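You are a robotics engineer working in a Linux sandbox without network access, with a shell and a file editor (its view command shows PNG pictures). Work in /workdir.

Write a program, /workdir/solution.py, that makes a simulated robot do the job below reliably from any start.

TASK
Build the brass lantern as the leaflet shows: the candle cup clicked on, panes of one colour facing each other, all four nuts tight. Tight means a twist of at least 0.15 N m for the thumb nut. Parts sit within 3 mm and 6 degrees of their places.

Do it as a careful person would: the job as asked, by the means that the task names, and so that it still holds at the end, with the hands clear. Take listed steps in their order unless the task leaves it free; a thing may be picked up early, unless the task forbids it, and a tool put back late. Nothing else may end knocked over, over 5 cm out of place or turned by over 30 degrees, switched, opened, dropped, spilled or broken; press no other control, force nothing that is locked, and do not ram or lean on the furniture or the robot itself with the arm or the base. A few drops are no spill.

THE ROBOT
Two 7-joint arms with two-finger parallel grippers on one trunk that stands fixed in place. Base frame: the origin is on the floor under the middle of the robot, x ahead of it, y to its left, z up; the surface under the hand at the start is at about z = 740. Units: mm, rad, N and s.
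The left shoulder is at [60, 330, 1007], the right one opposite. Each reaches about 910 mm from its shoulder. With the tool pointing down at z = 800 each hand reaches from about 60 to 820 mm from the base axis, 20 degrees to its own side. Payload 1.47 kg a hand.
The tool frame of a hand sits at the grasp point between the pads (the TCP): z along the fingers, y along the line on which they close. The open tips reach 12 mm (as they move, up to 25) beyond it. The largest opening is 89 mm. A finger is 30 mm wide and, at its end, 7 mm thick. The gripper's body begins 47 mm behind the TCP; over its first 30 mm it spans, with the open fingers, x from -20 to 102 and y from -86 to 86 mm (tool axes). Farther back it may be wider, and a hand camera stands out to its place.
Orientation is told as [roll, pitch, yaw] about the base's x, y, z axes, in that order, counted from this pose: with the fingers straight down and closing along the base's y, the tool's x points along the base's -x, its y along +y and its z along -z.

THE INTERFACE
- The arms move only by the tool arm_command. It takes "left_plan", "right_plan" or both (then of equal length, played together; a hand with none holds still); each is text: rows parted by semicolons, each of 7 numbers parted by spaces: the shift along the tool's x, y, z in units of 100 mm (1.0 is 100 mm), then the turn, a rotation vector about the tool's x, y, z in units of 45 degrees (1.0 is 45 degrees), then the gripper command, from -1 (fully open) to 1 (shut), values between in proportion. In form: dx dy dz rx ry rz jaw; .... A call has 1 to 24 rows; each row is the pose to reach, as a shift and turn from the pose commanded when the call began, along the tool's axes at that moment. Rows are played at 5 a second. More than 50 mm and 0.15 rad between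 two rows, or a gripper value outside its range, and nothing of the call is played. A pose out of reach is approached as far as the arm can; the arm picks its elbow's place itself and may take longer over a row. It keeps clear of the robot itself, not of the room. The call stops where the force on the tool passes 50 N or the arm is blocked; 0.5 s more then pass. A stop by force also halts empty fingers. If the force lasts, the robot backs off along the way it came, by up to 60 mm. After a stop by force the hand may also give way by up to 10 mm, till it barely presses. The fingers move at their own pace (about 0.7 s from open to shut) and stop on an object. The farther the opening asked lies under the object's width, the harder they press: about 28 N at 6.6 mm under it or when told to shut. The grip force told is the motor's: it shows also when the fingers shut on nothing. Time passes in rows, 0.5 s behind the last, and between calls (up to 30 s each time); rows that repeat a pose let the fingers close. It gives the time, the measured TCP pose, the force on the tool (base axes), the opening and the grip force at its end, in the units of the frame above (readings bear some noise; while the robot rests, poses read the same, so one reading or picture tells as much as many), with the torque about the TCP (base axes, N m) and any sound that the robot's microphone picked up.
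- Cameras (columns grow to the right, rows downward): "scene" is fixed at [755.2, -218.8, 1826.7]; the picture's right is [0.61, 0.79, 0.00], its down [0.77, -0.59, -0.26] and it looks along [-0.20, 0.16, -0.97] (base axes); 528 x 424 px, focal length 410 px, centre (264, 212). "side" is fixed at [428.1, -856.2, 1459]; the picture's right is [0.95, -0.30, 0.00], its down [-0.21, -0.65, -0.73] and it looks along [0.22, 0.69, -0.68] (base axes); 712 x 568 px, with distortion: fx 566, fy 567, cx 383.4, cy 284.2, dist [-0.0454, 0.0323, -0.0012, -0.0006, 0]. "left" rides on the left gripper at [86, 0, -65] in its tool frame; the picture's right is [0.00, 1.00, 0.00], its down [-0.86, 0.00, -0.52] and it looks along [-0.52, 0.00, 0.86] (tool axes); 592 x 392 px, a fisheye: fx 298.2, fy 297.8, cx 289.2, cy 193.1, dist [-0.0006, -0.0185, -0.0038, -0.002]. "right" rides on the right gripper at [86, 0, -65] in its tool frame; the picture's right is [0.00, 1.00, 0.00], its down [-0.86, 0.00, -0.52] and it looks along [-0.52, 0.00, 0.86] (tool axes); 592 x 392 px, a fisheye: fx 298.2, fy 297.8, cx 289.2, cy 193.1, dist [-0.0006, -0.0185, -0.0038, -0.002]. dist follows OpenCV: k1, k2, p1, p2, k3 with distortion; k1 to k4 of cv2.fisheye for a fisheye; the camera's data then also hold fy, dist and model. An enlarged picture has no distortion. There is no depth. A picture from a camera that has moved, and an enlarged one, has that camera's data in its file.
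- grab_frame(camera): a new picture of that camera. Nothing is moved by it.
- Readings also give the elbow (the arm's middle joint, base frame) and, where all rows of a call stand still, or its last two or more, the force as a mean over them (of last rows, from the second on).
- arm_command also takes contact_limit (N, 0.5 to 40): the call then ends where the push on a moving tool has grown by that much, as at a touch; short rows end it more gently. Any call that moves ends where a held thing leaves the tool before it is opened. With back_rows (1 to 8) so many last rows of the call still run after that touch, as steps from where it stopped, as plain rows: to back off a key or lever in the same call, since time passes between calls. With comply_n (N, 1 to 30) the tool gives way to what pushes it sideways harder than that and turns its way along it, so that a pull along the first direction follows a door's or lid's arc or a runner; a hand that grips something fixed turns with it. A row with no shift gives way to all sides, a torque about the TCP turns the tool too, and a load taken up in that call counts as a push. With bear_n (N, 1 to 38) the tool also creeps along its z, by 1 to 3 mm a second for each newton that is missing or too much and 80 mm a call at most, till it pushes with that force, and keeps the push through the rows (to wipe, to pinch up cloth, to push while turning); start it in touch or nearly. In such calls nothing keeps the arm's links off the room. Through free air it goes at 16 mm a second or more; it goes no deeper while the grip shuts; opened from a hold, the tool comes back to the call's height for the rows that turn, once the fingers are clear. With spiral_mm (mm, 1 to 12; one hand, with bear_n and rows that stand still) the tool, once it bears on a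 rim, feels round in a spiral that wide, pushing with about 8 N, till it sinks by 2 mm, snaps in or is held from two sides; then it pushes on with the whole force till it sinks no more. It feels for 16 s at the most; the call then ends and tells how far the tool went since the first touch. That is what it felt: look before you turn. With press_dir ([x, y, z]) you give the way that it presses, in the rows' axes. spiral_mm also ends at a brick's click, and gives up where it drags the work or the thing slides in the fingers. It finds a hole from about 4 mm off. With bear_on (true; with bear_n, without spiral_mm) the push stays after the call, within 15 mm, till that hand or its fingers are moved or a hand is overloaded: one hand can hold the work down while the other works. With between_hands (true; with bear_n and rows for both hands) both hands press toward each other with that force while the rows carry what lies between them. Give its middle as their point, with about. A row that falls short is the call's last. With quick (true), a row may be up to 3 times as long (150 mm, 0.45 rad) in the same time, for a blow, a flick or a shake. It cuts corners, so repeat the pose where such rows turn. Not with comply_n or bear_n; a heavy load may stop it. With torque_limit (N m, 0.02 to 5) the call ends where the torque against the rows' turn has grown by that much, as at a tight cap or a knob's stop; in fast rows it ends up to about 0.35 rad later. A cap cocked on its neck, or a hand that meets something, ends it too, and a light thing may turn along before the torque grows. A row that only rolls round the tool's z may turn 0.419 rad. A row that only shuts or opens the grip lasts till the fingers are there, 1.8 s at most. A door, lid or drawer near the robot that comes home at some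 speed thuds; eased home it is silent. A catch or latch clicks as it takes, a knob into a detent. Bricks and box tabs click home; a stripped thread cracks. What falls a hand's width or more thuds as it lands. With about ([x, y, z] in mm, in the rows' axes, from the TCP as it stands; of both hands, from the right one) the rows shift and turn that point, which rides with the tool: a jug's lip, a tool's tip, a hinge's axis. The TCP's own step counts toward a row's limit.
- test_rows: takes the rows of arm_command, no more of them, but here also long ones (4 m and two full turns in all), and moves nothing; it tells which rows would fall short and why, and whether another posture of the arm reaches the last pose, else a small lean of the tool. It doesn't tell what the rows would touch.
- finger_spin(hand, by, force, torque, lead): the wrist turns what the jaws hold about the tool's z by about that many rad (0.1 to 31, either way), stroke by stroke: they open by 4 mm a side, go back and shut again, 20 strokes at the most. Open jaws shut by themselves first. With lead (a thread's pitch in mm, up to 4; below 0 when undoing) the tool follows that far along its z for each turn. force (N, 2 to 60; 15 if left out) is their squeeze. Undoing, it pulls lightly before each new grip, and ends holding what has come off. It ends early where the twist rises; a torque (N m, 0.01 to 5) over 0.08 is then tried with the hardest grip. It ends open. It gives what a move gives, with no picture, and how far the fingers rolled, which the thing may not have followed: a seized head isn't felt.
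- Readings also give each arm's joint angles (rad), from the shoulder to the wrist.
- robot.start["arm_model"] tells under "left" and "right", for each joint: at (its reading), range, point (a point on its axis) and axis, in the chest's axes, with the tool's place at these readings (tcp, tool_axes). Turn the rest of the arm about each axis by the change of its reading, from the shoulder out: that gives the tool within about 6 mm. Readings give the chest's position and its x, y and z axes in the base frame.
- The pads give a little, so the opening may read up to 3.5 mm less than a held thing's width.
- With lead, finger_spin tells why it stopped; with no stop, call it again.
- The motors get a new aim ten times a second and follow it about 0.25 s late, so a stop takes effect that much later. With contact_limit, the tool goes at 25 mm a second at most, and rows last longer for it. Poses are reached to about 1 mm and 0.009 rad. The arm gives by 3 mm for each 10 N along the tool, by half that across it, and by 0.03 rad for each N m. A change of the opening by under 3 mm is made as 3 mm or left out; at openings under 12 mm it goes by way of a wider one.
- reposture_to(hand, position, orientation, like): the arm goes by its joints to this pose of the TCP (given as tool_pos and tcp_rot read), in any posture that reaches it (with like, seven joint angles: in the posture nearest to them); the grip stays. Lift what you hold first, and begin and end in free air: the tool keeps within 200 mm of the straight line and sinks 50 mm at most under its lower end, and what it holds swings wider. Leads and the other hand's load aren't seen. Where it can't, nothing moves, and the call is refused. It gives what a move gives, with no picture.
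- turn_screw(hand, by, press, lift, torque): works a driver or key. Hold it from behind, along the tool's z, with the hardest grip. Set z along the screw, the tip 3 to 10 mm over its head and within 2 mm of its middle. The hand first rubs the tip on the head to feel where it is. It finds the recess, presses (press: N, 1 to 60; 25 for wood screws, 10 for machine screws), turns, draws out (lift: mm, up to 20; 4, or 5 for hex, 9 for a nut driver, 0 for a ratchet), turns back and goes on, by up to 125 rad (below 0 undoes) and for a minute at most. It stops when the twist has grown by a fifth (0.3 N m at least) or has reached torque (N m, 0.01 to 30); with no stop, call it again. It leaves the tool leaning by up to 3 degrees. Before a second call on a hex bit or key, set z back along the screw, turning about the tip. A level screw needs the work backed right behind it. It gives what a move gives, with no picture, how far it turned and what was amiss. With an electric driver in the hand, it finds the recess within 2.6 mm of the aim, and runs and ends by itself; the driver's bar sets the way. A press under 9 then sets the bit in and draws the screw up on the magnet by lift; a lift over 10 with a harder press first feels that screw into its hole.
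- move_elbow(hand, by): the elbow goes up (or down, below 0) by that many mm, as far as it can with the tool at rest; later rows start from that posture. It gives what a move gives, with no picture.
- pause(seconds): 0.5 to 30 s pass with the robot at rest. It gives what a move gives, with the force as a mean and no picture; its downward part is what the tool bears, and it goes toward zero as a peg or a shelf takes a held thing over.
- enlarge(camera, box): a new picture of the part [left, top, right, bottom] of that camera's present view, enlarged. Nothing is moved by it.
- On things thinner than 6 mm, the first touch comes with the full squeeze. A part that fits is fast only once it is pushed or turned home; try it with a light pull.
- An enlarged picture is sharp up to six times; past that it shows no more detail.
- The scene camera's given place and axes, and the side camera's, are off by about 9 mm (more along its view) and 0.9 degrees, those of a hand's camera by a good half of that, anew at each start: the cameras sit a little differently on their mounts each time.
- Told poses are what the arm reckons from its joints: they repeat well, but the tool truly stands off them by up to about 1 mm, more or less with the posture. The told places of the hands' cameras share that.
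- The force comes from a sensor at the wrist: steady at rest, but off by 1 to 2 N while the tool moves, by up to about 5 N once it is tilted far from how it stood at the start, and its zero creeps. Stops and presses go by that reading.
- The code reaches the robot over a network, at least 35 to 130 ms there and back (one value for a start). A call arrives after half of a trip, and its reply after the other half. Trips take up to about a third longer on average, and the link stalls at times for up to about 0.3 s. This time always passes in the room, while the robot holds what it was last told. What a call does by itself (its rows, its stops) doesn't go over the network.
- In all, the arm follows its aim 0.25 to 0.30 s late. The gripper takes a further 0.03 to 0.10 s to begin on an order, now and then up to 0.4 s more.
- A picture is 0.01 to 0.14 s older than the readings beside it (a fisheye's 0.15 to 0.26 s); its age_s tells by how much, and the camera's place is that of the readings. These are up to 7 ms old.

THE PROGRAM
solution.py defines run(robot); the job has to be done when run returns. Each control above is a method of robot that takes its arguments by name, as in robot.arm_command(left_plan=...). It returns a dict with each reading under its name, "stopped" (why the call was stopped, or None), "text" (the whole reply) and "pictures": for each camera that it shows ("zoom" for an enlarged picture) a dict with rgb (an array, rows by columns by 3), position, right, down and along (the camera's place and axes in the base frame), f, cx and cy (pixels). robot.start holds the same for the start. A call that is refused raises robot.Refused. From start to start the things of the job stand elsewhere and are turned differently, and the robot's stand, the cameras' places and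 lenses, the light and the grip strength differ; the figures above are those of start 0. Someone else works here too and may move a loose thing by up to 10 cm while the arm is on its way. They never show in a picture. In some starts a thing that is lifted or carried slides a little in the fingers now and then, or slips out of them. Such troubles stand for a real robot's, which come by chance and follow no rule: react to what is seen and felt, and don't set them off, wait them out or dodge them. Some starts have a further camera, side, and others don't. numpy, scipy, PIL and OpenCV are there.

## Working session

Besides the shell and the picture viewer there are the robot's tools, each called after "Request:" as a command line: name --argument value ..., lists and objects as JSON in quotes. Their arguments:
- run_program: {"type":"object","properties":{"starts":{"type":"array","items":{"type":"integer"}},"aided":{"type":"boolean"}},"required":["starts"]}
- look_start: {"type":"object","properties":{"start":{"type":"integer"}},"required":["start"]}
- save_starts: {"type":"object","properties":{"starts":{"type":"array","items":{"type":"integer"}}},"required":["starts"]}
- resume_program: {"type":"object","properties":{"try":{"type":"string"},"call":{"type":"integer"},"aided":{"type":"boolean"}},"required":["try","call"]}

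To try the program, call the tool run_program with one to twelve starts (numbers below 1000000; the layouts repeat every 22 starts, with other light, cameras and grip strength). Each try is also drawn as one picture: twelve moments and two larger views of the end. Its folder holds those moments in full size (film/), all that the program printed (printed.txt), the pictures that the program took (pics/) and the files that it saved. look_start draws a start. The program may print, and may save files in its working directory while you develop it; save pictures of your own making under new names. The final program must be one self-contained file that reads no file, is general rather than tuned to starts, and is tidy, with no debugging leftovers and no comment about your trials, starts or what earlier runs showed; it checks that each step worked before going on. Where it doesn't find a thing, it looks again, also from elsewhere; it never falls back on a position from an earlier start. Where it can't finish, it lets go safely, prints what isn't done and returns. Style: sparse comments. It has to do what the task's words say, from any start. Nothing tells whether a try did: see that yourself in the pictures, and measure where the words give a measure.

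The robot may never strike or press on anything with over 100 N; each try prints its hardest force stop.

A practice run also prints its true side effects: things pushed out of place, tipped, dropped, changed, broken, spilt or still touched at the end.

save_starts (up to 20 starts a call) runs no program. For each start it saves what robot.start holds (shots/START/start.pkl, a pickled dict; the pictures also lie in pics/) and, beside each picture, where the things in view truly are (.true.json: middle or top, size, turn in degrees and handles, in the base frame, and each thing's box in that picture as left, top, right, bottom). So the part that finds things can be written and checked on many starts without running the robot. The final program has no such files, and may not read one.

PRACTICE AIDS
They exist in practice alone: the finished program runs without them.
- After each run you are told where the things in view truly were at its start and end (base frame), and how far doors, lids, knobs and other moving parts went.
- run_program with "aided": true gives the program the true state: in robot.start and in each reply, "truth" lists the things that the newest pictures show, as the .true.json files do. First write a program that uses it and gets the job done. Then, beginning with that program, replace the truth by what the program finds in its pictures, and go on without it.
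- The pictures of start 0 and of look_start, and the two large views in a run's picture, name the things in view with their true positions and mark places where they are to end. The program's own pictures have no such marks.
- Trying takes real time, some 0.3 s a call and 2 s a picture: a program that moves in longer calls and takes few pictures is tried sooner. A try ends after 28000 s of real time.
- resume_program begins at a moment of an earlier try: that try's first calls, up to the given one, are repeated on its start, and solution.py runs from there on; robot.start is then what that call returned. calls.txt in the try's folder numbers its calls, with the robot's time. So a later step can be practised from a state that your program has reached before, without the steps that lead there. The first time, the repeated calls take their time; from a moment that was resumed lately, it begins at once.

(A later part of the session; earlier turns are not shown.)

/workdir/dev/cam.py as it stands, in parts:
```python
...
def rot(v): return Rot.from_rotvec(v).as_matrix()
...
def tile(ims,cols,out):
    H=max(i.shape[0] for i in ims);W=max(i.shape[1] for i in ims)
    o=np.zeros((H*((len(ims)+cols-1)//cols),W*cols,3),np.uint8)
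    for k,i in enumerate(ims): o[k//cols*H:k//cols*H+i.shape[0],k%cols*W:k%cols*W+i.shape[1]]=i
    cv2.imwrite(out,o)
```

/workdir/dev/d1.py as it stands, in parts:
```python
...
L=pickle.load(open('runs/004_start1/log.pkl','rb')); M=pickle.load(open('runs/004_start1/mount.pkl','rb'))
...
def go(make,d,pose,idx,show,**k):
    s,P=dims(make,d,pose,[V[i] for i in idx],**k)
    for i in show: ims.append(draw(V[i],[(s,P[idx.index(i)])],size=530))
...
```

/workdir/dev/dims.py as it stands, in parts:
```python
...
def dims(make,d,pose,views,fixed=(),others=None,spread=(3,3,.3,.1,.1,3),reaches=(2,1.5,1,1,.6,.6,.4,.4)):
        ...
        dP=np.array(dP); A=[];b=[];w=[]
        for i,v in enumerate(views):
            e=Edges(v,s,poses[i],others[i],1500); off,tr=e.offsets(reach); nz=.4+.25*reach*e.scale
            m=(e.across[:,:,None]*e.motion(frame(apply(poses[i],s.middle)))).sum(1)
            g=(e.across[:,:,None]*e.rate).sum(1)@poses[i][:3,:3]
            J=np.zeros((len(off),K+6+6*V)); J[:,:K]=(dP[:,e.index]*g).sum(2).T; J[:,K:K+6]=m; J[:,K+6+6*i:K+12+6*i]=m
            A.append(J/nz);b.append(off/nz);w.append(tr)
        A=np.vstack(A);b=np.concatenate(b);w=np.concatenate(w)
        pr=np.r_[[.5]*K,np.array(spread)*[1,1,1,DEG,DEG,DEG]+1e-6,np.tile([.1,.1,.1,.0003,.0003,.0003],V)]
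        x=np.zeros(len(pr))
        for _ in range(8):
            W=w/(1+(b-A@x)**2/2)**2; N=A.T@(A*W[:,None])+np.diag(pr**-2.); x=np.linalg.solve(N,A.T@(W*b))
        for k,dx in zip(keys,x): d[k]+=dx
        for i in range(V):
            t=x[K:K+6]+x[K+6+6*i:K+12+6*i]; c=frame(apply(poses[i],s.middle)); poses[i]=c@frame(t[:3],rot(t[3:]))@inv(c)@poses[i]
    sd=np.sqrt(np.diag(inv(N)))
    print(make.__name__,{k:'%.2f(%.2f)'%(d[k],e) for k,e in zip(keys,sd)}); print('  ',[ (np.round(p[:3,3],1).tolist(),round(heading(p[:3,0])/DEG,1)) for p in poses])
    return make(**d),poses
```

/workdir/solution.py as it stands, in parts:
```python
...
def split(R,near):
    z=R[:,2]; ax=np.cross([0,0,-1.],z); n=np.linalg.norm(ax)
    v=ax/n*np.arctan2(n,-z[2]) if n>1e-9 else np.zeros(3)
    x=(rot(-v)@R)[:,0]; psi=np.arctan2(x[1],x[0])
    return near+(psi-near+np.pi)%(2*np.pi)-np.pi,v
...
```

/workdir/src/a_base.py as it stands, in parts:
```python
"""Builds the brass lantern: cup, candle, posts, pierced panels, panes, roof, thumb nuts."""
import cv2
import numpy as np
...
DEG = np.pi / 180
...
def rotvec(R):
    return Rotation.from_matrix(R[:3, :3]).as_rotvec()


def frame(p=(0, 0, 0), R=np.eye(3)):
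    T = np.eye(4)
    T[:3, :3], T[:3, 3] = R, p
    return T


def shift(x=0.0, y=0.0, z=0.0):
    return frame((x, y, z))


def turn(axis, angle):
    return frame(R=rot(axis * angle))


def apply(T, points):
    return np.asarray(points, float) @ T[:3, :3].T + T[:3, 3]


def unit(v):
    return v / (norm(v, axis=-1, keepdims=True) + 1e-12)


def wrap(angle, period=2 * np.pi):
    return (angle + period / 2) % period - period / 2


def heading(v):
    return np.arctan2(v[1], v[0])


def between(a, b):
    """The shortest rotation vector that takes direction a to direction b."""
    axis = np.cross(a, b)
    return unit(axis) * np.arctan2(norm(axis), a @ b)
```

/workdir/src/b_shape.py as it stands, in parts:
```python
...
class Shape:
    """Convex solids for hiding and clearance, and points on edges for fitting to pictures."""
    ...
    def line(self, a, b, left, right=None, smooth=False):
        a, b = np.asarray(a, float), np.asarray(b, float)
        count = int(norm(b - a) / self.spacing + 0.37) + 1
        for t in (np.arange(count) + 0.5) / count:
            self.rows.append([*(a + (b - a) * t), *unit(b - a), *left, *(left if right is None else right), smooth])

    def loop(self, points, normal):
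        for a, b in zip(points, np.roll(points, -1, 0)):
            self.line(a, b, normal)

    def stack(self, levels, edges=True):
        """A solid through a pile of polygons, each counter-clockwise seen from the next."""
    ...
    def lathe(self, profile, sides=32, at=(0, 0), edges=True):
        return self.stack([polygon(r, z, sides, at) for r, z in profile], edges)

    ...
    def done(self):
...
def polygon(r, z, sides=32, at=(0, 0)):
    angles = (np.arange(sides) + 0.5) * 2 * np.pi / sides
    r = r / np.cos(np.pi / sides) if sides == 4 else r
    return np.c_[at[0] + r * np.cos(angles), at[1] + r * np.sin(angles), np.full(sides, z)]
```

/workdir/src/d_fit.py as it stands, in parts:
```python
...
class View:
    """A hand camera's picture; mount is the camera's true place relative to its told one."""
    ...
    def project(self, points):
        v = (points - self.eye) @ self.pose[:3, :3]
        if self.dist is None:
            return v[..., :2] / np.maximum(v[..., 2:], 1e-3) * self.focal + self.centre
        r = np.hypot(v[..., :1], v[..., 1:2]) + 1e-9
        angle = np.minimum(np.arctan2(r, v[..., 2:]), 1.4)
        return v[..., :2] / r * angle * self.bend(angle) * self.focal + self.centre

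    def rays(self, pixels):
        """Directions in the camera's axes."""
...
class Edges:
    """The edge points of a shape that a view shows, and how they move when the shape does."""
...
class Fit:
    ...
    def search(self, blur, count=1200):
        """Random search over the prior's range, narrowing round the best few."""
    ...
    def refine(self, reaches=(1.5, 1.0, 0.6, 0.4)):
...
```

View /workdir/v/a.png

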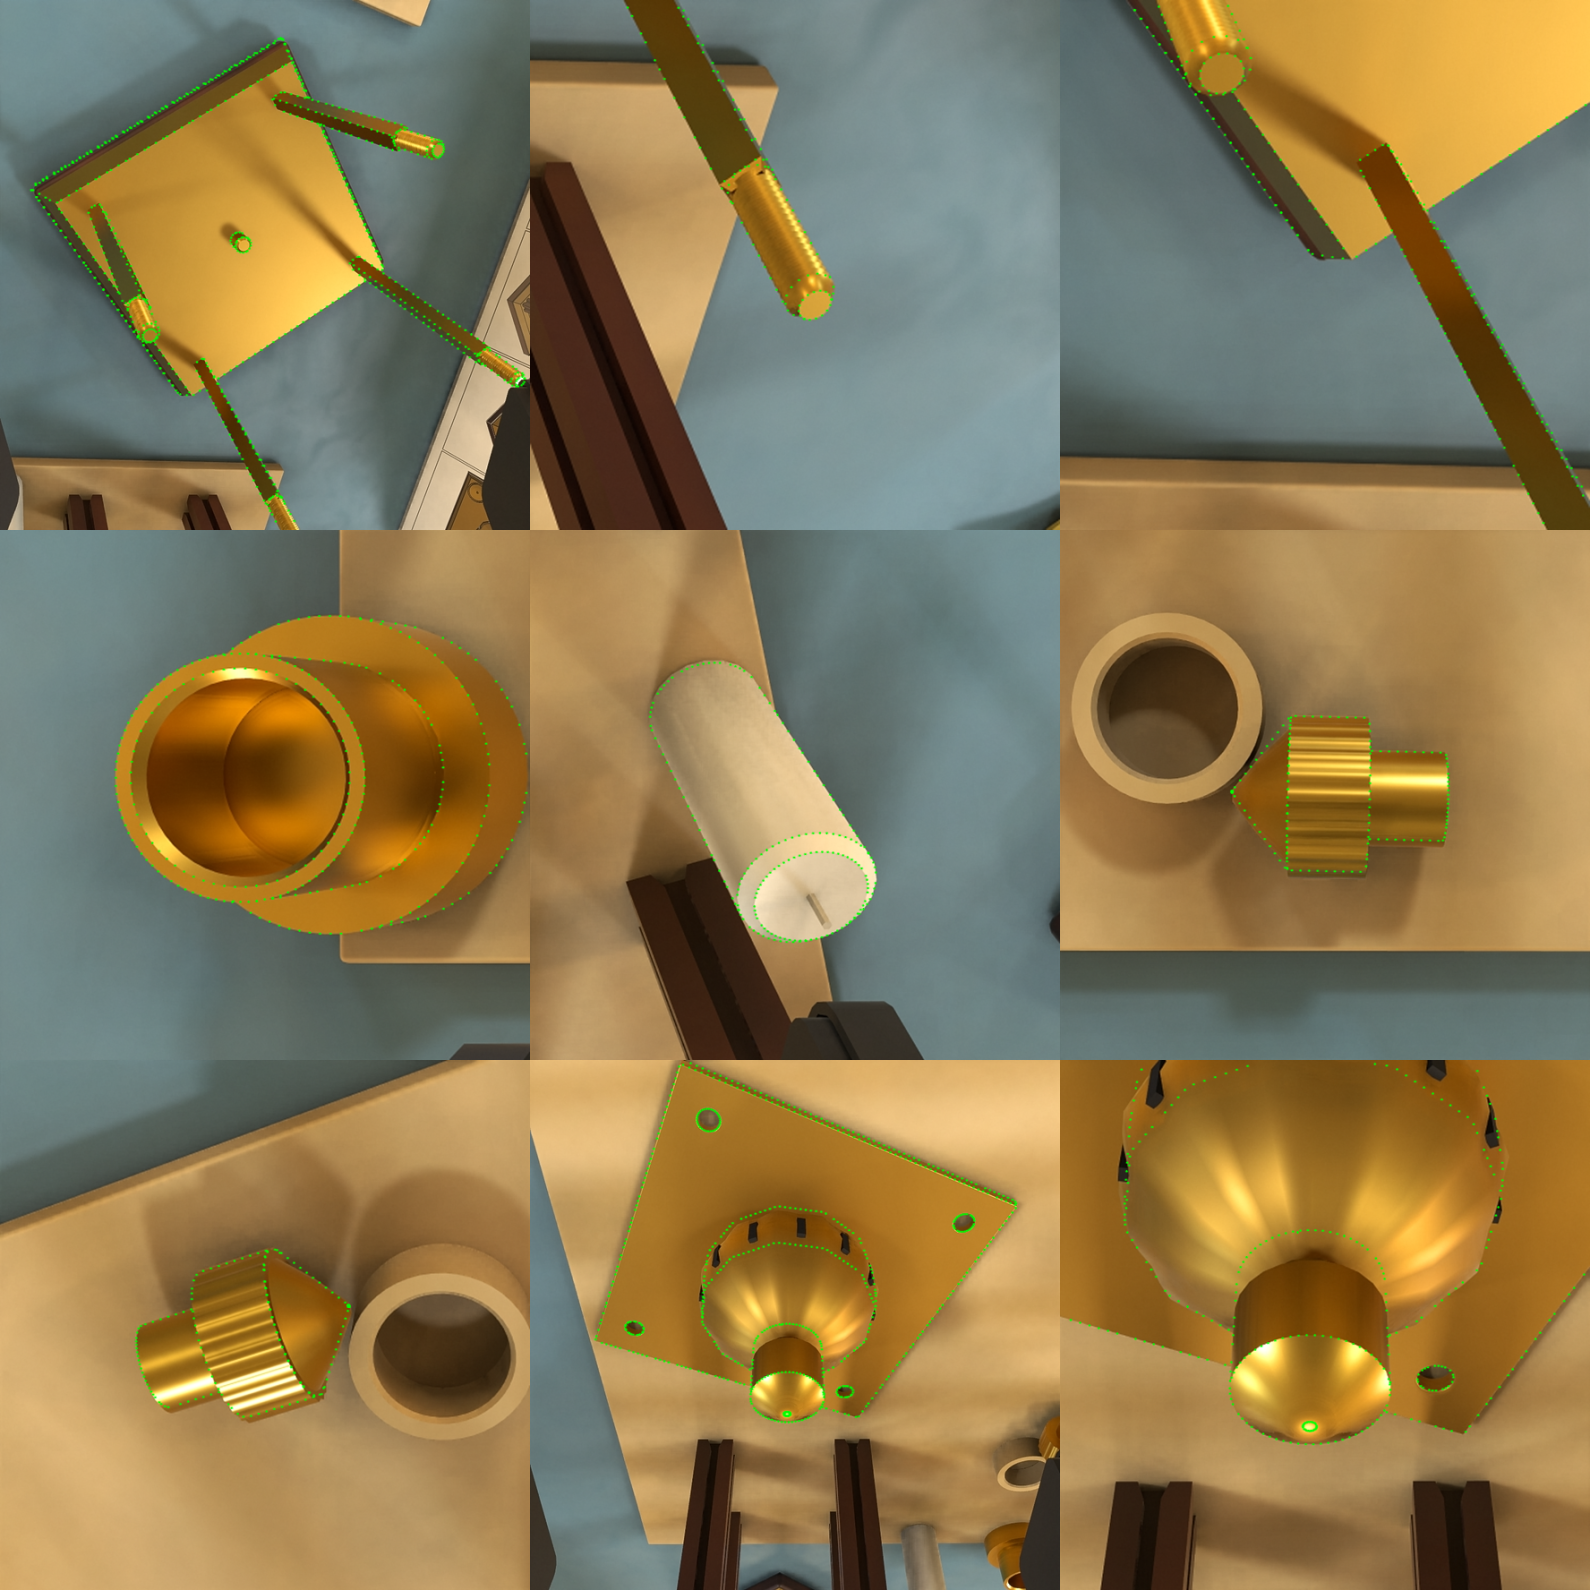

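```bash
cd /workdir; sed -i 's/np.tile(\[.1,.1,.1,.0003,.0003,.0003\],V)/np.tile([.6,.6,.6,.002,.002,.002],V)/; s/round(heading(p\[:3,0\])\/DEG,1)) for p in poses/float(round(heading(p[:3,0])\/DEG,1))) for p in poses[:3]/' dev/dims.py
python3 - <<'E'
s=open('/workdir/dev/d1.py').read()
open('/workdir/dev/d2.py','w').write(s[:s.index('go(foot')]+'''
import json
def load(n):
    d=json.load(open(f'runs/003_start1/pics/{n}.json')); d['rgb']=cv2.imread(f'runs/003_start1/pics/{n}.png')[...,::-1]
    return View(d,frame(M['right'][:3],rot(M['right'][3:])))
n0=len(V); V+=[load(n) for n in ('008_zoom','009_zoom','013_zoom','014_zoom','026_zoom','027_zoom','019_zoom','025_zoom')]
def post(a,slot,flare,hf,core,bore,h):
    s=Shape().lathe([(a,0),(a,h)],4,edges=False)
    for k in range(4):
        R=rot(Z*k*np.pi/2); L=lambda p,q,n,m=None: s.line(R@p,R@q,R@n,None if m is None else R@m)
        L([a,a,0],[a,a,h],X,Y)
        for g in (1,-1):
            L([a,g*slot,hf],[a,g*slot,h-hf],X)
            for z,up in ((0,-1),(h,1)):
                L([a,g*flare,z],[a,g*a,z],X,up*Z); L([a,g*flare,z],[a,g*slot,z-up*hf],X); L([a,g*flare,z],[core,g*flare,z],up*Z)
        L([core,-flare,h],[core,flare,h],Z); L([bore,-bore,h],[bore,bore,h],Z)
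    return s.done()
def sheet(a,t,h,ca,ch):
    o=[(-a+ca,0),(a-ca,0),(a,ch),(a,h-ch),(a-ca,h),(-a+ca,h),(-a,h-ch),(-a,ch)]
    return Shape(2).stack([[(x,y,z) for x,z in o] for y in (t,-t)]).done()
def panel(a,t,h,ca,ch,p,w,hh,zc):
    s=sheet(a,t,h,ca,ch)
    for k in range(-2,3):
        for g in (1,-1): s.loop(np.array([(k*p-w,g*t,zc),(k*p,g*t,zc-hh),(k*p+w,g*t,zc),(k*p,g*t,zc+hh)]),g*Y)
    return s.done()
go(foot,dict(a=70,za=7,b=68,zb=8,c=63,zc=22,rod=3,zr=131.5,rt=3,zt=150.5,rc=2,top=152,rs=4,zs=29,rs2=2.8,zs2=30.5,p=50),shift(692,-4,740)@turn(Z,44*DEG),[7,9,10,11,13,14,15,16,36,n0+4,n0+5,n0+7],[n0+4,n0+5,10],fixed=('top','p','a'))
go(roof,dict(a=64,t=3,rh=4,p=50,rd=34,hd=16,r1=32,r2=24,r3=11,rk=12,hk0=44,hk=67,top=74),shift(682,-357,749)@turn(Z,-113*DEG),[18,20,21],[],fixed=('top','a'),spread=(3,3,2,.3,.3,3))
go(nut,dict(rn=7,hn=12,rh=12,hh=24,rc=11,hc=32,rt=1),shift(548,-283,761)@turn(X,-90*DEG),[23,26],[23],spread=(6,6,1,2,0,4),fixed=('rh',))
go(ring,dict(r=14,h=18,ri=11.5),shift(559,-236,749),[23,26],[26],spread=(6,6,.01,.1,.1,0))
pd=dict(a=9,slot=2,flare=3.6,hf=5,core=5.2,bore=4.2,h=110)
go(post,pd,shift(650,-177,749),[n0,n0+1],[n0],fixed=('a','h'),spread=(3,3,2,.5,.5,3))
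go(post,pd,shift(720,-243,749),[n0+3],[n0+3],fixed=('a','h'),spread=(3,3,2,.5,.5,3))
go(panel,dict(a=44,t=1.5,h=36,ca=1.5,ch=5,p=14,w=4,hh=9,zc=18),shift(544,196,749)@turn(Z,-93*DEG),[38,40],[38],fixed=('a','h'),spread=(2,2,1,1,1,2))
go(sheet,dict(a=44,t=1.5,h=72,ca=1.5,ch=5),shift(549,316,749)@turn(Z,-93*DEG)@turn(X,3*DEG),[39,43],[39],fixed=('a','h'),spread=(3,3,1,2,2,2))
tile(ims,3,'v/a.png')
''')
E
python3 dev/d2.py
```

```text
foot {'za': '8.56(0.06)', 'b': '68.23(0.02)', 'zb': '11.47(0.08)', 'c': '63.12(0.01)', 'zc': '23.42(0.06)', 'rod': '3.01(0.00)', 'zr': '131.68(0.04)', 'rt': '3.01(0.01)', 'zt': '150.39(0.04)', 'rc': '2.03(0.01)', 'rs': '4.05(0.01)', 'zs': '31.29(0.07)', 'rs2': '2.82(0.02)', 'zs2': '32.48(0.08)'}
   [([692.8, -4.0, 740.1], 43.8), ([693.3, -4.1, 740.5], 43.8), ([693.0, -4.5, 741.2], 43.8)]
roof {'t': '3.32(0.07)', 'rh': '3.99(0.02)', 'p': '50.02(0.02)', 'rd': '33.42(0.06)', 'hd': '16.72(0.48)', 'r1': '32.63(0.03)', 'r2': '24.13(0.12)', 'r3': '10.82(0.40)', 'rk': '12.02(0.02)', 'hk0': '45.13(0.14)', 'hk': '67.23(0.05)'}
   [([682.8, -357.9, 749.3], -113.5), ([682.6, -356.8, 749.4], -113.5), ([682.7, -356.7, 749.3], -113.6)]
nut {'rn': '6.89(0.04)', 'hn': '11.98(0.06)', 'hh': '23.98(0.08)', 'rc': '12.11(0.10)', 'hc': '32.99(0.09)', 'rt': '0.46(0.08)'}
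   [([546.6, -281.6, 762.1], -1.3), ([545.5, -280.2, 763.6], -1.6)]
ring {'r': '14.57(0.04)', 'h': '19.29(0.21)', 'ri': '10.77(0.03)'}
   [([560.2, -238.9, 747.4], -0.0), ([560.2, -238.0, 750.5], -0.0)]
post {'slot': '2.00(0.02)', 'flare': '3.75(0.03)', 'hf': '5.20(0.25)', 'core': '5.52(0.03)', 'bore': '4.45(0.03)'}
   [([651.6, -176.3, 748.5], -0.1), ([652.1, -175.8, 748.8], -0.2)]
post {'slot': '2.06(0.04)', 'flare': '3.76(0.03)', 'hf': '5.00(0.31)', 'core': '5.51(0.03)', 'bore': '4.46(0.03)'}
   [([721.6, -242.6, 749.0], -0.1)]
panel {'t': '0.92(0.02)', 'ca': '1.60(0.11)', 'ch': '4.54(0.28)', 'p': '14.03(0.04)', 'w': '4.98(0.09)', 'hh': '10.95(0.16)', 'zc': '16.41(0.11)'}
   [([542.5, 195.6, 751.1], -92.7), ([542.5, 195.5, 751.0], -92.7)]
sheet {'t': '1.96(0.02)', 'ca': '1.41(0.17)', 'ch': '6.46(0.44)'}
   [([552.5, 315.5, 750.6], -91.8), ([550.1, 314.3, 750.4], -92.8)]
```

View /workdir/v/a.png

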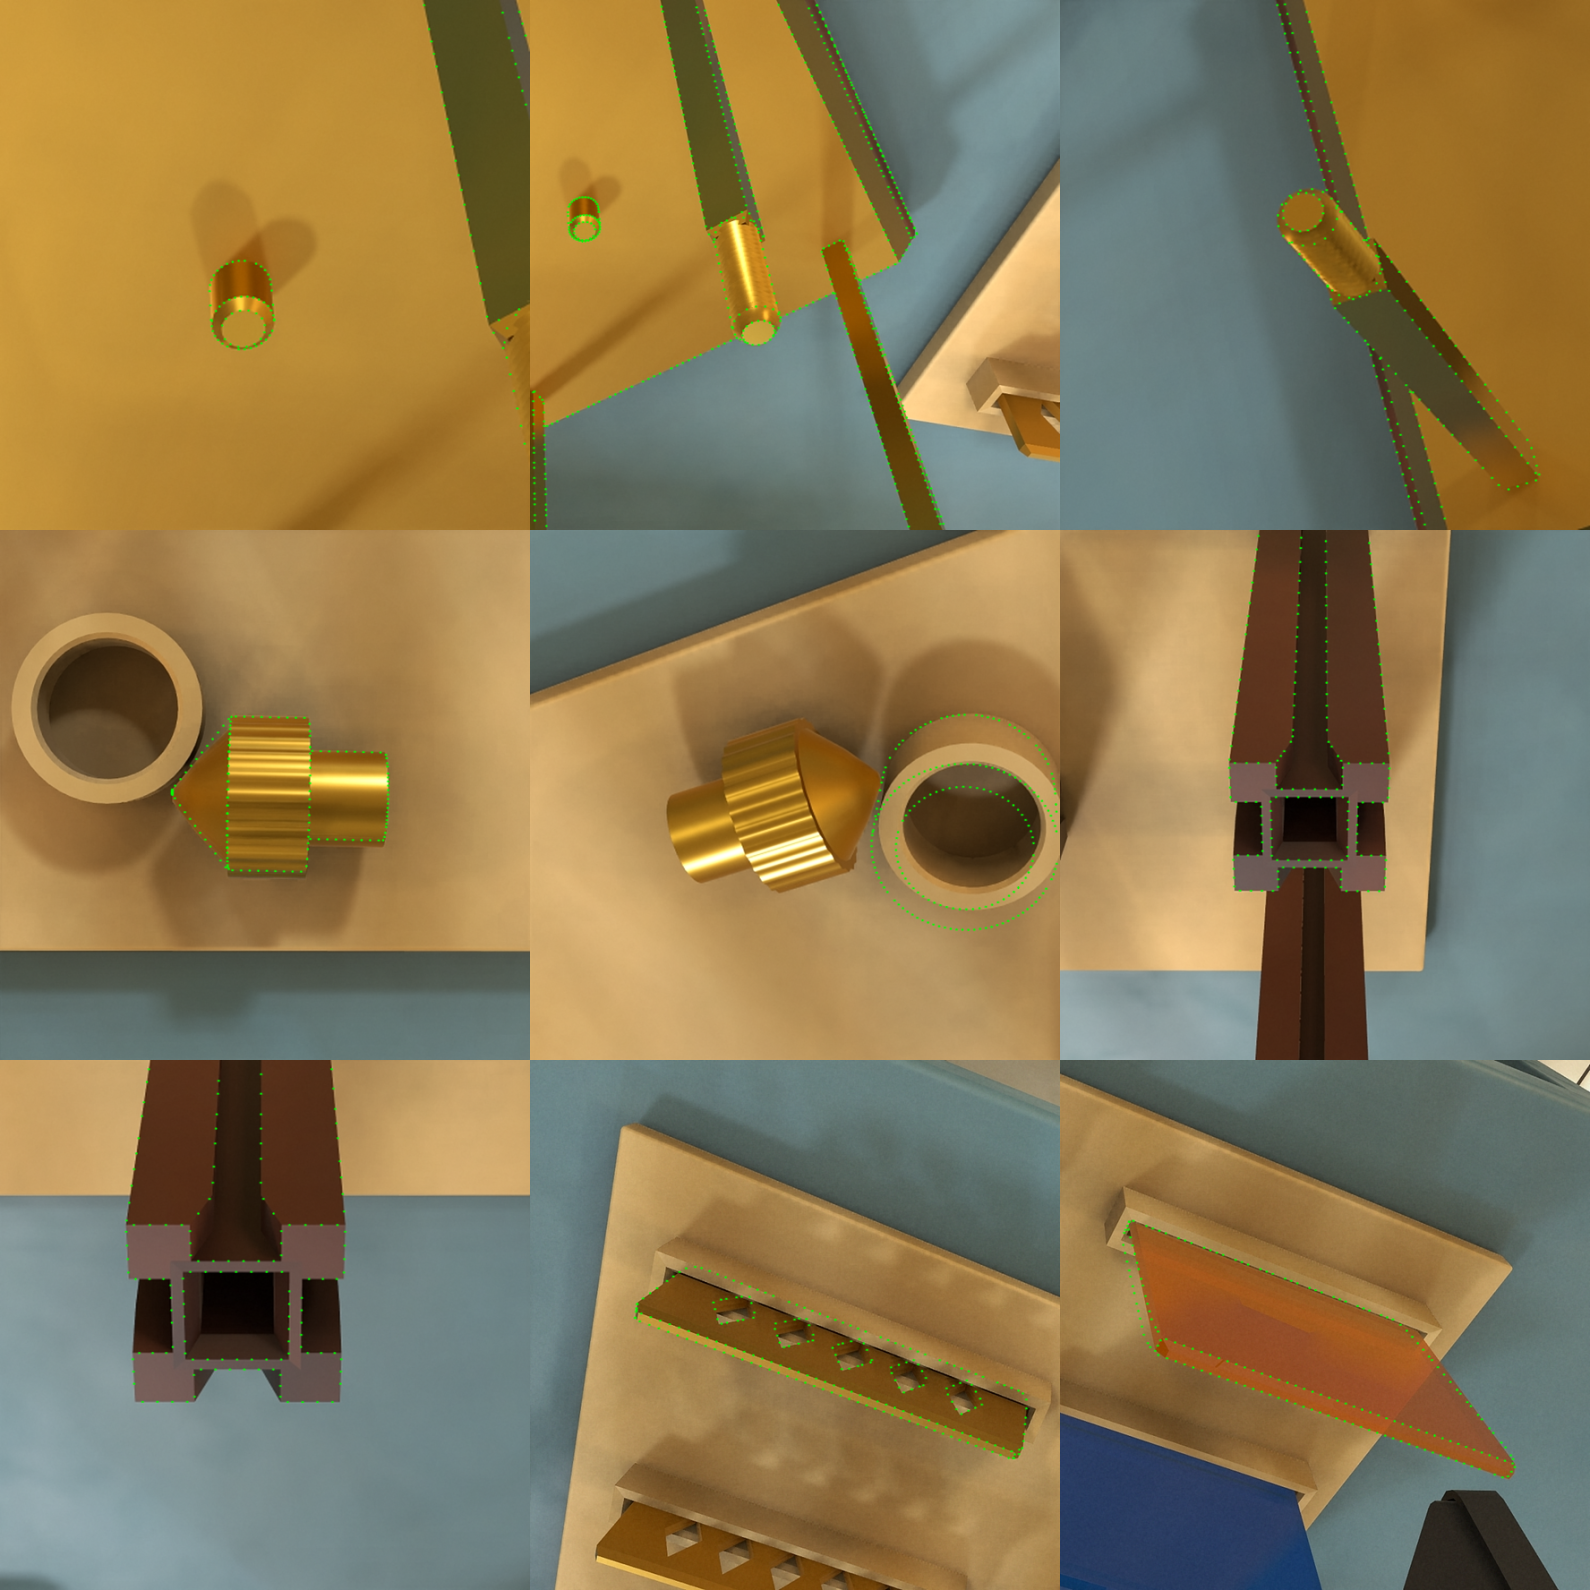

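```bash
cd /workdir
cat > src/c_parts.py <<'E'
RODS = np.array([(50, 50), (50, -50), (-50, 50), (-50, -50)], float)
FLOOR_Z, POST_TOP_Z, ROOF_TOP_Z, ROD_TOP_Z = 23.0, 133.0, 136.0, 152.0


def foot_shape():
    shape = Shape(2).lathe([(70, 0), (70, 9)], 4).lathe([(68.2, 10.5), (63.1, FLOOR_Z)], 4)
    for at in RODS:
        shape.lathe([(3, FLOOR_Z), (3, 131.6)], 4, at).lathe([(3, 131.6), (3, 150.4), (2, ROD_TOP_Z)], 16, at)
    return shape.lathe([(4, FLOOR_Z), (4, 31), (2.8, 32.2)], 16).done()


def cup_shape():
    shape = Shape().lathe([(19, 0), (19, 10)]).lathe([(13.5, 10), (13.5, 27)])
    shape.loop(polygon(11.9, 27), Z)
    return shape.done()


def ring_shape():
    shape = Shape().lathe([(14.5, 0), (14.5, 14)])
    shape.loop(polygon(11.9, 14), Z)
    return shape.done()


def post_shape():
    shape = Shape().lathe([(9, 0), (9, 110)], 4, edges=False)
    for quarter in range(4):
        R = rot(Z * quarter * np.pi / 2)
        shape.line(R @ [9, 9, 0], R @ [9, 9, 110], R @ X, R @ Y)
        for side in (1, -1):
            shape.line(R @ [9, 2 * side, 5], R @ [9, 2 * side, 105], R @ X)
        for z, out in ((0, -Z), (110, Z)):
            shape.line(R @ [5.5, -3.75, z], R @ [5.5, 3.75, z], out)
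            shape.line(R @ [4.45, -4.45, z], R @ [4.45, 4.45, z], out)
            for side in (1, -1):
                mouth = R @ [9, 3.75 * side, z]
                shape.line(mouth, R @ [9, 9 * side, z], R @ X, out)
                shape.line(mouth, R @ [9, 2 * side, z] - 5 * out, R @ X)
                shape.line(mouth, R @ [5.5, 3.75 * side, z], out)
    return shape.done()


def sheet_shape(height, pierced):
    outline = [(-42.5, 0), (42.5, 0), (44, 5), (44, height - 5),
               (42.5, height), (-42.5, height), (-44, height - 5), (-44, 5)]
    shape = Shape(2).stack([[(x, y, z) for x, z in outline] for y in (1.5, -1.5)])
    for x in np.arange(-28, 29, 14) if pierced else ():
        for y in (1.5, -1.5):
            shape.loop(np.array([(x - 4.5, y, 18), (x, y, 8), (x + 4.5, y, 18), (x, y, 28)]), unit(y * Y))
    return shape.done()


def roof_shape():
    shape = Shape(2).lathe([(64, 0), (64, 3)], 4)
    for at in RODS:
        shape.loop(polygon(4, 3, 16, at), Z)
    shape.lathe([(34, 3), (33.5, 20), (30, 30), (23, 38), (11, 45)], 16, edges=False)
    return shape.lathe([(12, 45), (12, 67.3), (6, 72), (0.5, 74)]).done()


def holder_shape():
    return Shape(3).box((-49, -6.5, 0), (49, 6.5, 12), edges=True).done()


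SHAPES = {
    "foot": foot_shape(), "cup": cup_shape(), "post": post_shape(), "roof": roof_shape(),
    "candle": Shape().lathe([(8.5, 0), (10.5, 2), (10.5, 58), (8.5, 60)]).done(),
    "panel": sheet_shape(36, True), "pane": sheet_shape(72, False),
    "nut": Shape().lathe([(7.2, 0), (7.2, 12)]).lathe([(12.2, 12), (12.2, 24), (0.5, 33)]).done(),
    "ring": ring_shape(), "holder": holder_shape(),
}


def merged(items):
    """One shape out of several (shape, pose) pairs."""
    whole = Shape()
    whole.rows = np.vstack([np.c_[apply(T, s.points), np.hstack([v @ T[:3, :3].T for v in (s.tangents, s.left, s.right)]),
                                  s.smooth] for s, T in items])
    for shape, T in items:
        for normals, offsets, corners in shape.solids:
            turned = normals @ T[:3, :3].T
            whole.solids.append((turned, offsets + turned @ T[:3, 3], apply(T, corners)))
    return whole.done()


def tip_depth(opening):
    """How far the fingertips reach beyond the TCP."""
    return np.sqrt(55 ** 2 - (opening / 2 - 9) ** 2) - 29.9


@lru_cache(maxsize=None)
def gripper_shape(opening):
    shape, tip, y = Shape(), tip_depth(opening), opening / 2
    for side in (1, -1):
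        shape.stack([[(-x, side * y, z), (x, side * y, z), (x, side * (y + 7), z), (-x, side * (y + 7), z)][::side]
                     for x, z in ((15, tip - 38), (15, tip - 3), (12, tip))], edges=False)
        shape.box((-9, side * y, tip - 38), (9, side * (y + 13), tip - 9))
        link = [(y + 1, tip - 37), (y + 16, tip - 38), (51 + 0.8 * y, tip - 60 - 0.4 * y),
                (51 + 0.8 * y, tip - 74 - 0.3 * y), (45, -92), (min(y + 1, 22), -47)]
        shape.stack([[(x, side * v, z) for v, z in link[::-side]] for x in (16, -16)], edges=False)
    shape.stack([[(-x, -51, z), (x, -51, z), (x, 51, z), (-x, 51, z)] for x, z in ((38, -155), (24, -47))], edges=False)
    shape.lathe([(95, -300), (95, -215), (48, -190), (48, -155)], 8, edges=False)
    for half, outline in ((15, [(72, -78), (97, -64), (108, -88), (88, -102)]),
                          (6, [(32, -114), (78, -86), (84, -96), (32, -128)])):
        shape.stack([[(x, v, z) for x, z in outline] for v in (-half, half)], edges=False)
    return shape.done()


@lru_cache(maxsize=None)
def finger_shape(opening):
    """What of the gripper can hide things from its own camera."""
    shape = Shape()
    shape.solids = gripper_shape(opening).solids[:9]
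    return shape.done()


E
sed -i 's/^import cv2$/from functools import lru_cache\n\nimport cv2/' src/a_base.py
cat > src/e_hand.py <<'E'
# ---------------------------------------------------------------- hands

DOWN = np.diag([1.0, -1.0, -1.0])
WIDEST = 88.9


def tool_pose(p, swing, lean=(0, 0, 0)):
    """Fingers down and the camera towards the heading swing, then leant by a level rotation vector."""
    return frame(p, rot(lean) @ rot(Z * swing) @ DOWN)


def swing_and_lean(T, near):
    lean = between(-Z, T[:3, 2])
    return near + wrap(heading(rot(-lean) @ T[:3, 0]) - near), lean


class Stuck(Exception):
    pass


class Hand:
    def __init__(self, robot, name, readings):
        self.robot, self.name, self.readings = robot, name, readings
        self.side = 1 if name == "left" else -1
        self.shoulder = np.array(readings["chest position"]) + robot.start["arm_model"][name]["point"][0]
        self.mount = np.eye(4)
        self.width = WIDEST
        self.load = None

    def call(self, control, **arguments):
        reply = getattr(self.robot, control)(**arguments)
        self.readings.update(reply)
        return reply

    def read(self, what):
        return np.array(self.readings[f"{self.name}_{what}"], float)

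    @property
    def pose(self):
        R = Rotation.from_euler("xyz", self.read("tcp_rot")).as_matrix() @ np.diag([-1.0, 1, -1])
        return frame(self.read("tool_pos"), R)

    @property
    def opening(self):
        return float(self.read("opening"))

    def bearing(self, T):
        return heading(T[:3, 3] - self.shoulder)

    def slack(self, T):
        """How far the arm is from being stretched, in mm."""
        arm = T[:3, 3] - 247 * T[:3, 2] - self.shoulder
        along = arm @ T[:3, 2]
        return 646 - np.hypot(along, norm(arm - along * T[:3, 2]) - 76)

    def twist(self, T):
        """How far the wrist is rolled from the middle of its range."""
        return swing_and_lean(T, self.bearing(T))[0] - self.bearing(T)

    def path(self, goals, stride, sweep):
        """Poses from here through the goals; the wrist never rolls across its end stop."""
        last = self.pose
        swing, lean = swing_and_lean(last, self.bearing(last) + self.side * self.read("joint angles")[6])
        poses = []
        for goal in goals:
            to_swing, to_lean = swing_and_lean(goal, self.bearing(goal))
            way = goal[:3, 3] - last[:3, 3]
            count = int(1.25 * max(norm(way) / stride, (abs(to_swing - swing) + norm(to_lean - lean)) / sweep)) + 1
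            for t in np.arange(1, count + 1) / count:
                t -= 0.25 * np.sin(2 * np.pi * t) / (2 * np.pi)
                poses.append(tool_pose(last[:3, 3] + way * t, swing + (to_swing - swing) * t, lean + (to_lean - lean) * t))
            last, swing, lean = goal, to_swing, to_lean
        return poses

    def rows(self, base, poses):
        steps = [inv(base) @ T for T in poses]
        jaw = np.clip(1 - 2 * self.width / WIDEST, -1, 1)
        text = ";".join(" ".join(f"{v:.5f}" for v in (*s[:3, 3] / 100, *rotvec(s) / (np.pi / 4), jaw)) for s in steps)
        return {self.name + "_plan": text}

    def move(self, *goals, stride=45, sweep=0.14, still=1, **options):
        """Goes through the goals; tells why it was stopped, if it was."""
        base = self.pose
        poses = self.path(goals, stride, sweep)
        poses += poses[-1:] * still
        for part in np.array_split(np.array(poses), -(-len(poses) // 24)):
            stopped = self.call("arm_command", **self.rows(base, part), **options)["stopped"]
            if stopped:
                return stopped
            base = part[-1]
        return None

    def grip(self, width):
        self.width = width
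        self.call("arm_command", **self.rows(np.eye(4), [np.eye(4)]))
        return self.opening

    def rest(self, seconds=0.5):
        self.call("pause", seconds=seconds)

    def picture(self, points=None, margin=8):
        """The camera's whole view, or an enlarged one of the given points."""
        if points is not None:
            lens, camera = self.robot.start["pictures"][self.name], self.pose @ LENS
            told = dict(lens, position=camera[:3, 3], right=camera[:3, 0], down=camera[:3, 1], along=camera[:3, 2])
            pixels = View(told, self.mount).project(np.asarray(points))
            size = np.array(lens["rgb"].shape[1::-1])
            low, high = np.clip(pixels.min(0) - margin, 0, size - 60), np.clip(pixels.max(0) + margin, 60, size)
            grow = np.maximum(60 - (high - low), 0) / 2
            box = [int(v) for v in (*np.maximum(low - grow, 0), *np.minimum(high + grow, size))]
            reply = self.call("enlarge", camera=self.name, box=box)
            return View(reply["pictures"]["zoom"], self.mount, self.opening)
        return View(self.call("grab_frame", camera=self.name)["pictures"][self.name], self.mount, self.opening)


def calibrate(views):
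    """The camera's mount, from features that views from several poses have in common."""
    sift = cv2.SIFT_create(contrastThreshold=0.02, enable_precise_upscale=True)
    features, pairs = [], []
    for view in views:
        keys, looks = sift.detectAndCompute(cv2.cvtColor(view.rgb, cv2.COLOR_RGB2GRAY), None)
        features.append((np.array([key.pt for key in keys]), looks))
    for i, (pixels, looks) in enumerate(features):
        for j, (pixels2, looks2) in enumerate(features[:i]):
            matches = [(a.queryIdx, a.trainIdx) for a, b in cv2.BFMatcher().knnMatch(looks, looks2, k=2)
                       if a.distance < 0.8 * b.distance]
            a, b = np.array(matches, int).reshape(-1, 2).T
            moved = norm(pixels[a] - pixels2[b], axis=1) > 4
            pairs.append((i, j, views[i].rays(pixels[a[moved]]), views[j].rays(pixels2[b[moved]])))

    def misses(x):
        poses = [view.told @ frame(x[:3] + d[:3], rot(x[3:6] + d[3:])) for view, d in zip(views, x[6:].reshape(-1, 6))]
        out = []
        for i, j, a, b in pairs:
            a, b, base = a @ poses[i][:3, :3].T, b @ poses[j][:3, :3].T, poses[j][:3, 3] - poses[i][:3, 3]
            one, two = np.cross(base, a), np.cross(base, b)
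            out.append(300 * (one * b).sum(1) / np.sqrt((one ** 2 + two ** 2).sum(1)))
        return np.concatenate(out)

    def cost(x, noise):
        miss = misses(x) / noise
        return np.r_[np.sign(miss) * np.sqrt(np.log1p(miss ** 2)), x / prior]

    prior = np.r_[5, 5, 5, 0.01, 0.01, 0.01, np.tile([0.3, 0.3, 0.3, 0.0006, 0.0006, 0.0006], len(views))]
    x = np.zeros(len(prior))
    for noise in (5, 1.5, 0.6):
        x = least_squares(cost, x, x_scale=prior, args=(noise,), max_nfev=15).x
    return frame(x[:3], rot(x[3:6])), int((abs(misses(x)) < 1).sum())


E
cat > dev/dbg.py <<'E'
# ---- development hooks
import pickle as _pk, time as _tm, json as _js
LOG=[]
def r1(v,n=1): return np.round(np.asarray(v,float),n).tolist()
def pstr(T): return '%s R%s'%(r1(T[:3,3]),r1(rotvec(T)/DEG))
_call=Hand.call
NCALL=[0]
def _logged(self,control,**k):
    r=_call(self,control,**k); NCALL[0]+=1
    if control in('enlarge','grab_frame'):
        return r
    if VERBOSE:
        extra={a:b for a,b in k.items() if not a.endswith('_plan')}
        n=k.get(self.name+'_plan','').count(';')+1
        tail=[l for l in r['text'].split('\n') if not l.startswith(('time','left_','right_','chest','left joints','right joints'))]
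        print('  #%d %.1fs %s %s n%d %s -> %s F%s T%s op%s/%s q7 %s %s'%(NCALL[0],r.get('time',0),self.name[0],control[:5],n,extra or '',r1(self.read('tool_pos')),r1(self.read('force')),r1(self.read('torque'),2),self.opening,self.read('gripper_force'),self.read('joint angles')[6],tail or ''))
    return r
VERBOSE=True
Hand.call=_logged
def draw(view,items,others=(),name=None):
    im=view.rgb[...,::-1].copy()
    for k,(shape,pose) in enumerate(items):
        e=Edges(view,shape,pose,[o for o in others if o[0] is not shape],500)
        for u in e.pixels: cv2.circle(im,(int(u[0]*16),int(u[1]*16)),10,[(0,255,0),(255,0,255),(0,255,255)][k%3],-1,cv2.LINE_AA,4)
    if name: cv2.imwrite('d%03d_%s.jpg'%(NCALL[0],name),im,[1,92])
    return im
def truth(readings,name): return [t for t in readings['truth'] if t['name']==name]
def tpose(t): return shift(*t['centre'][:2],t['foot_top_z'][0])@turn(Z,t['yaw']*DEG)
E
cat > dev/e1.py <<'E'
def fingers(h,v): return (finger_shape(round(v.opening)),v.tool)
def run(robot):
    rd=dict(robot.start); R=Hand(robot,'right',rd); L=Hand(robot,'left',rd)
    m=_pk.load(open('/workdir/runs/004_start1/mount.pkl','rb'))
    for h in (L,R): h.mount=frame(m[h.name][:3],rot(m[h.name][3:]))
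    foot=tpose(truth(robot.start,'lantern foot')[0])
    L.move(tool_pose([420,380,1020],0,-Y*.3),stride=90,sweep=.3,quick=True)
    rod=apply(foot,[*RODS[2],120]); print(rod)
    yaw=heading(foot[:3,0])
    R.width=35
    R.move(tool_pose([560,-100,1000],yaw),stride=90,sweep=.3,quick=True)
    G=tool_pose(rod,yaw)
    R.move(shift(z=70)@G,still=0)
    for i in range(3): R.rest(); print(pstr(R.pose@inv(G)),r1(R.pose[:3,3]-G[:3,3]))
    for i in range(2): R.move(shift(z=70)@G,still=0); print(r1(R.pose[:3,3]-G[:3,3]),r1(rotvec(R.pose@inv(G)),3))
    v=R.picture(apply(foot,SHAPES['foot'].corners))
    f=Fit(SHAPES['foot'],foot,[v],[[fingers(R,v)]],(3,3,1,.3,.3,2)).search(2).refine(); foot=f.pose
    print('foot',pstr(foot),f.score); draw(v,[(SHAPES['foot'],foot)],[fingers(R,v)],'foot')
    G=foot@tool_pose([*RODS[2],120],0)
    R.move(shift(z=70)@G); R.move(G,contact_limit=5); R.grip(0); R.rest()
    rel=inv(foot)@R.pose
    for dz in (1,2,4): R.move(shift(z=dz)@G,still=2)
    R.move(shift(z=1)@G,still=2)
    goal=shift(572,-55,741)@rel
    mid=shift(620,-20,741)@turn(Z,.4)@rel
    R.move(mid,stride=12,sweep=.06); R.move(goal,stride=12,sweep=.06); R.move(shift(z=-1)@goal); R.grip(35); R.move(shift(z=80)@goal,still=2)
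    foot=shift(572,-55,740)
    v=R.picture()
    f=Fit(SHAPES['foot'],foot,[v],[[fingers(R,v)]],(4,4,1,.3,.3,3)).search(2).refine(); foot=f.pose
    print('foot',pstr(foot),f.score); draw(v,[(SHAPES['foot'],foot)],[fingers(R,v)],'foot')
    def pick(h,kind,pose,G,w,up=60,spread=(3,3,1,.5,.5,2),via=960):
        h.width=w; S=SHAPES[kind]
        a=h.pose.copy(); a[2,3]=max(via,a[2,3]); b=shift(z=up)@pose@G; c=b.copy(); c[2,3]=max(via,c[2,3])
        h.move(a,c,b,still=2)
        v=h.picture(apply(pose,S.corners),15)
        f=Fit(S,pose,[v],[[fingers(h,v)]],spread).search(2).refine(); print(kind,pstr(f.pose),f.score); draw(v,[(S,f.pose)],[fingers(h,v)],kind)
        pose=f.pose
        h.move(shift(z=up/2)@pose@G); h.move(pose@G,contact_limit=5); rel=inv(h.pose)@pose; h.grip(0)
        return rel
    def align(h,kind,rel,seat,up,lantern,via=960):
        nonlocal foot
        S=SHAPES[kind]; b=shift(z=up)@foot@seat@inv(rel); a=h.pose.copy(); a[2,3]=max(via,a[2,3]); c=b.copy(); c[2,3]=max(via,c[2,3])
        h.move(a,c,b,still=2)
        v=h.picture(np.vstack([apply(h.pose@rel,S.corners),apply(foot@seat,S.corners)]),30)
        f=Fit(S,v.tool@rel,[v],[[fingers(h,v)]],(2,1,2,.5,2,1),v.tool).search(1.5).refine(); print('held',pstr(inv(rel)@inv(v.tool)@f.pose),f.score,r1(f.doubt,3)); rel=inv(v.tool)@f.pose
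        g=Fit(lantern,foot,[v],[[fingers(h,v),(S,f.pose)]],(2,2,1.5,.3,.3,1)).search(1.5).refine(); foot=g.pose; print('lantern',pstr(foot),g.score,r1(g.doubt,3))
        draw(v,[(S,f.pose),(lantern,foot)],[fingers(h,v),(S,f.pose)],kind+'_held')
        return rel,foot@seat@inv(rel)
    cup=tpose(truth(robot.start,'candle cup')[0]); cup[:3,:3]=np.eye(3)
    rel=pick(R,'cup',cup,tool_pose([0,0,12+25],-np.pi/2),45,spread=(3,3,1,1,1,0))
    built=[(SHAPES['foot'],np.eye(4))]
    seat=shift(z=FLOOR_Z)@turn(Z,np.pi/2)
    rel,goal=align(R,'cup',rel,seat,22,merged(built))
    R.move(shift(z=12)@goal); R.move(shift(z=-3)@goal,contact_limit=4); print(r1(R.pose[:3,3]-goal[:3,3]))
    for i in range(5):
        R.move(shift(z=-2)@R.pose,stride=1); print(r1(R.pose[:3,3]-goal[:3,3]))
        if R.read('force')[2]>30: break
    _pk.dump((foot,goal),open('state.pkl','wb'))
    R.move(shift(z=1)@goal); R.grip(45); R.move(shift(z=180)@goal); v=R.picture()
    print(truth(rd,'candle cup'),truth(rd,'lantern foot'))
E
cat src/*.py dev/dbg.py dev/e1.py > solution.py; python3 -c "
exec(open('solution.py').read())
for w in (0,24,45,89):
    g=gripper_shape(w); print(len(g.solids),[float(round(max((c.mean(0)@n.T-o)),1)) for n,o,c in g.solids])
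for k,s in SHAPES.items(): print(k,len(s.points),[float(round(max((c.mean(0)@n.T-o)),1)) for n,o,c in s.solids])
"
```

```text
12 [-3.5, -1.5, -6.5, -3.5, -1.5, -6.5, -30.7, -42.5, -12.5, -17.5, -13.1, -5.9]
12 [-3.5, -1.5, -6.5, -3.5, -1.5, -6.5, -30.7, -42.5, -12.5, -17.5, -13.1, -5.9]
12 [-3.5, -1.5, -6.5, -3.5, -1.5, -6.5, -30.7, -42.5, -12.5, -17.5, -13.1, -5.9]
12 [-3.5, -1.5, -6.5, -3.5, -1.5, -6.5, -30.7, -42.5, -12.5, -17.5, -13.1, -5.9]
foot 3312 [-4.5, -6.2, -3.0, -2.9, -0.8, -3.0, -2.9, -0.8, -3.0, -2.9, -0.8, -3.0, -2.9, -0.8, -3.9, -0.6]
cup 1088 [-5.0, -8.5]
post 1120 [-9.0]
roof 1520 [-1.5, -8.5, -5.0, -4.0, -3.5, -11.1, -2.3, -1.0]
candle 1664 [-1.0, -10.4, -1.0]
panel 508 [-1.5]
pane 340 [-1.5]
nut 1216 [-6.0, -6.0, -3.9]
ring 576 [-7.0]
holder 176 [-6.0]
```

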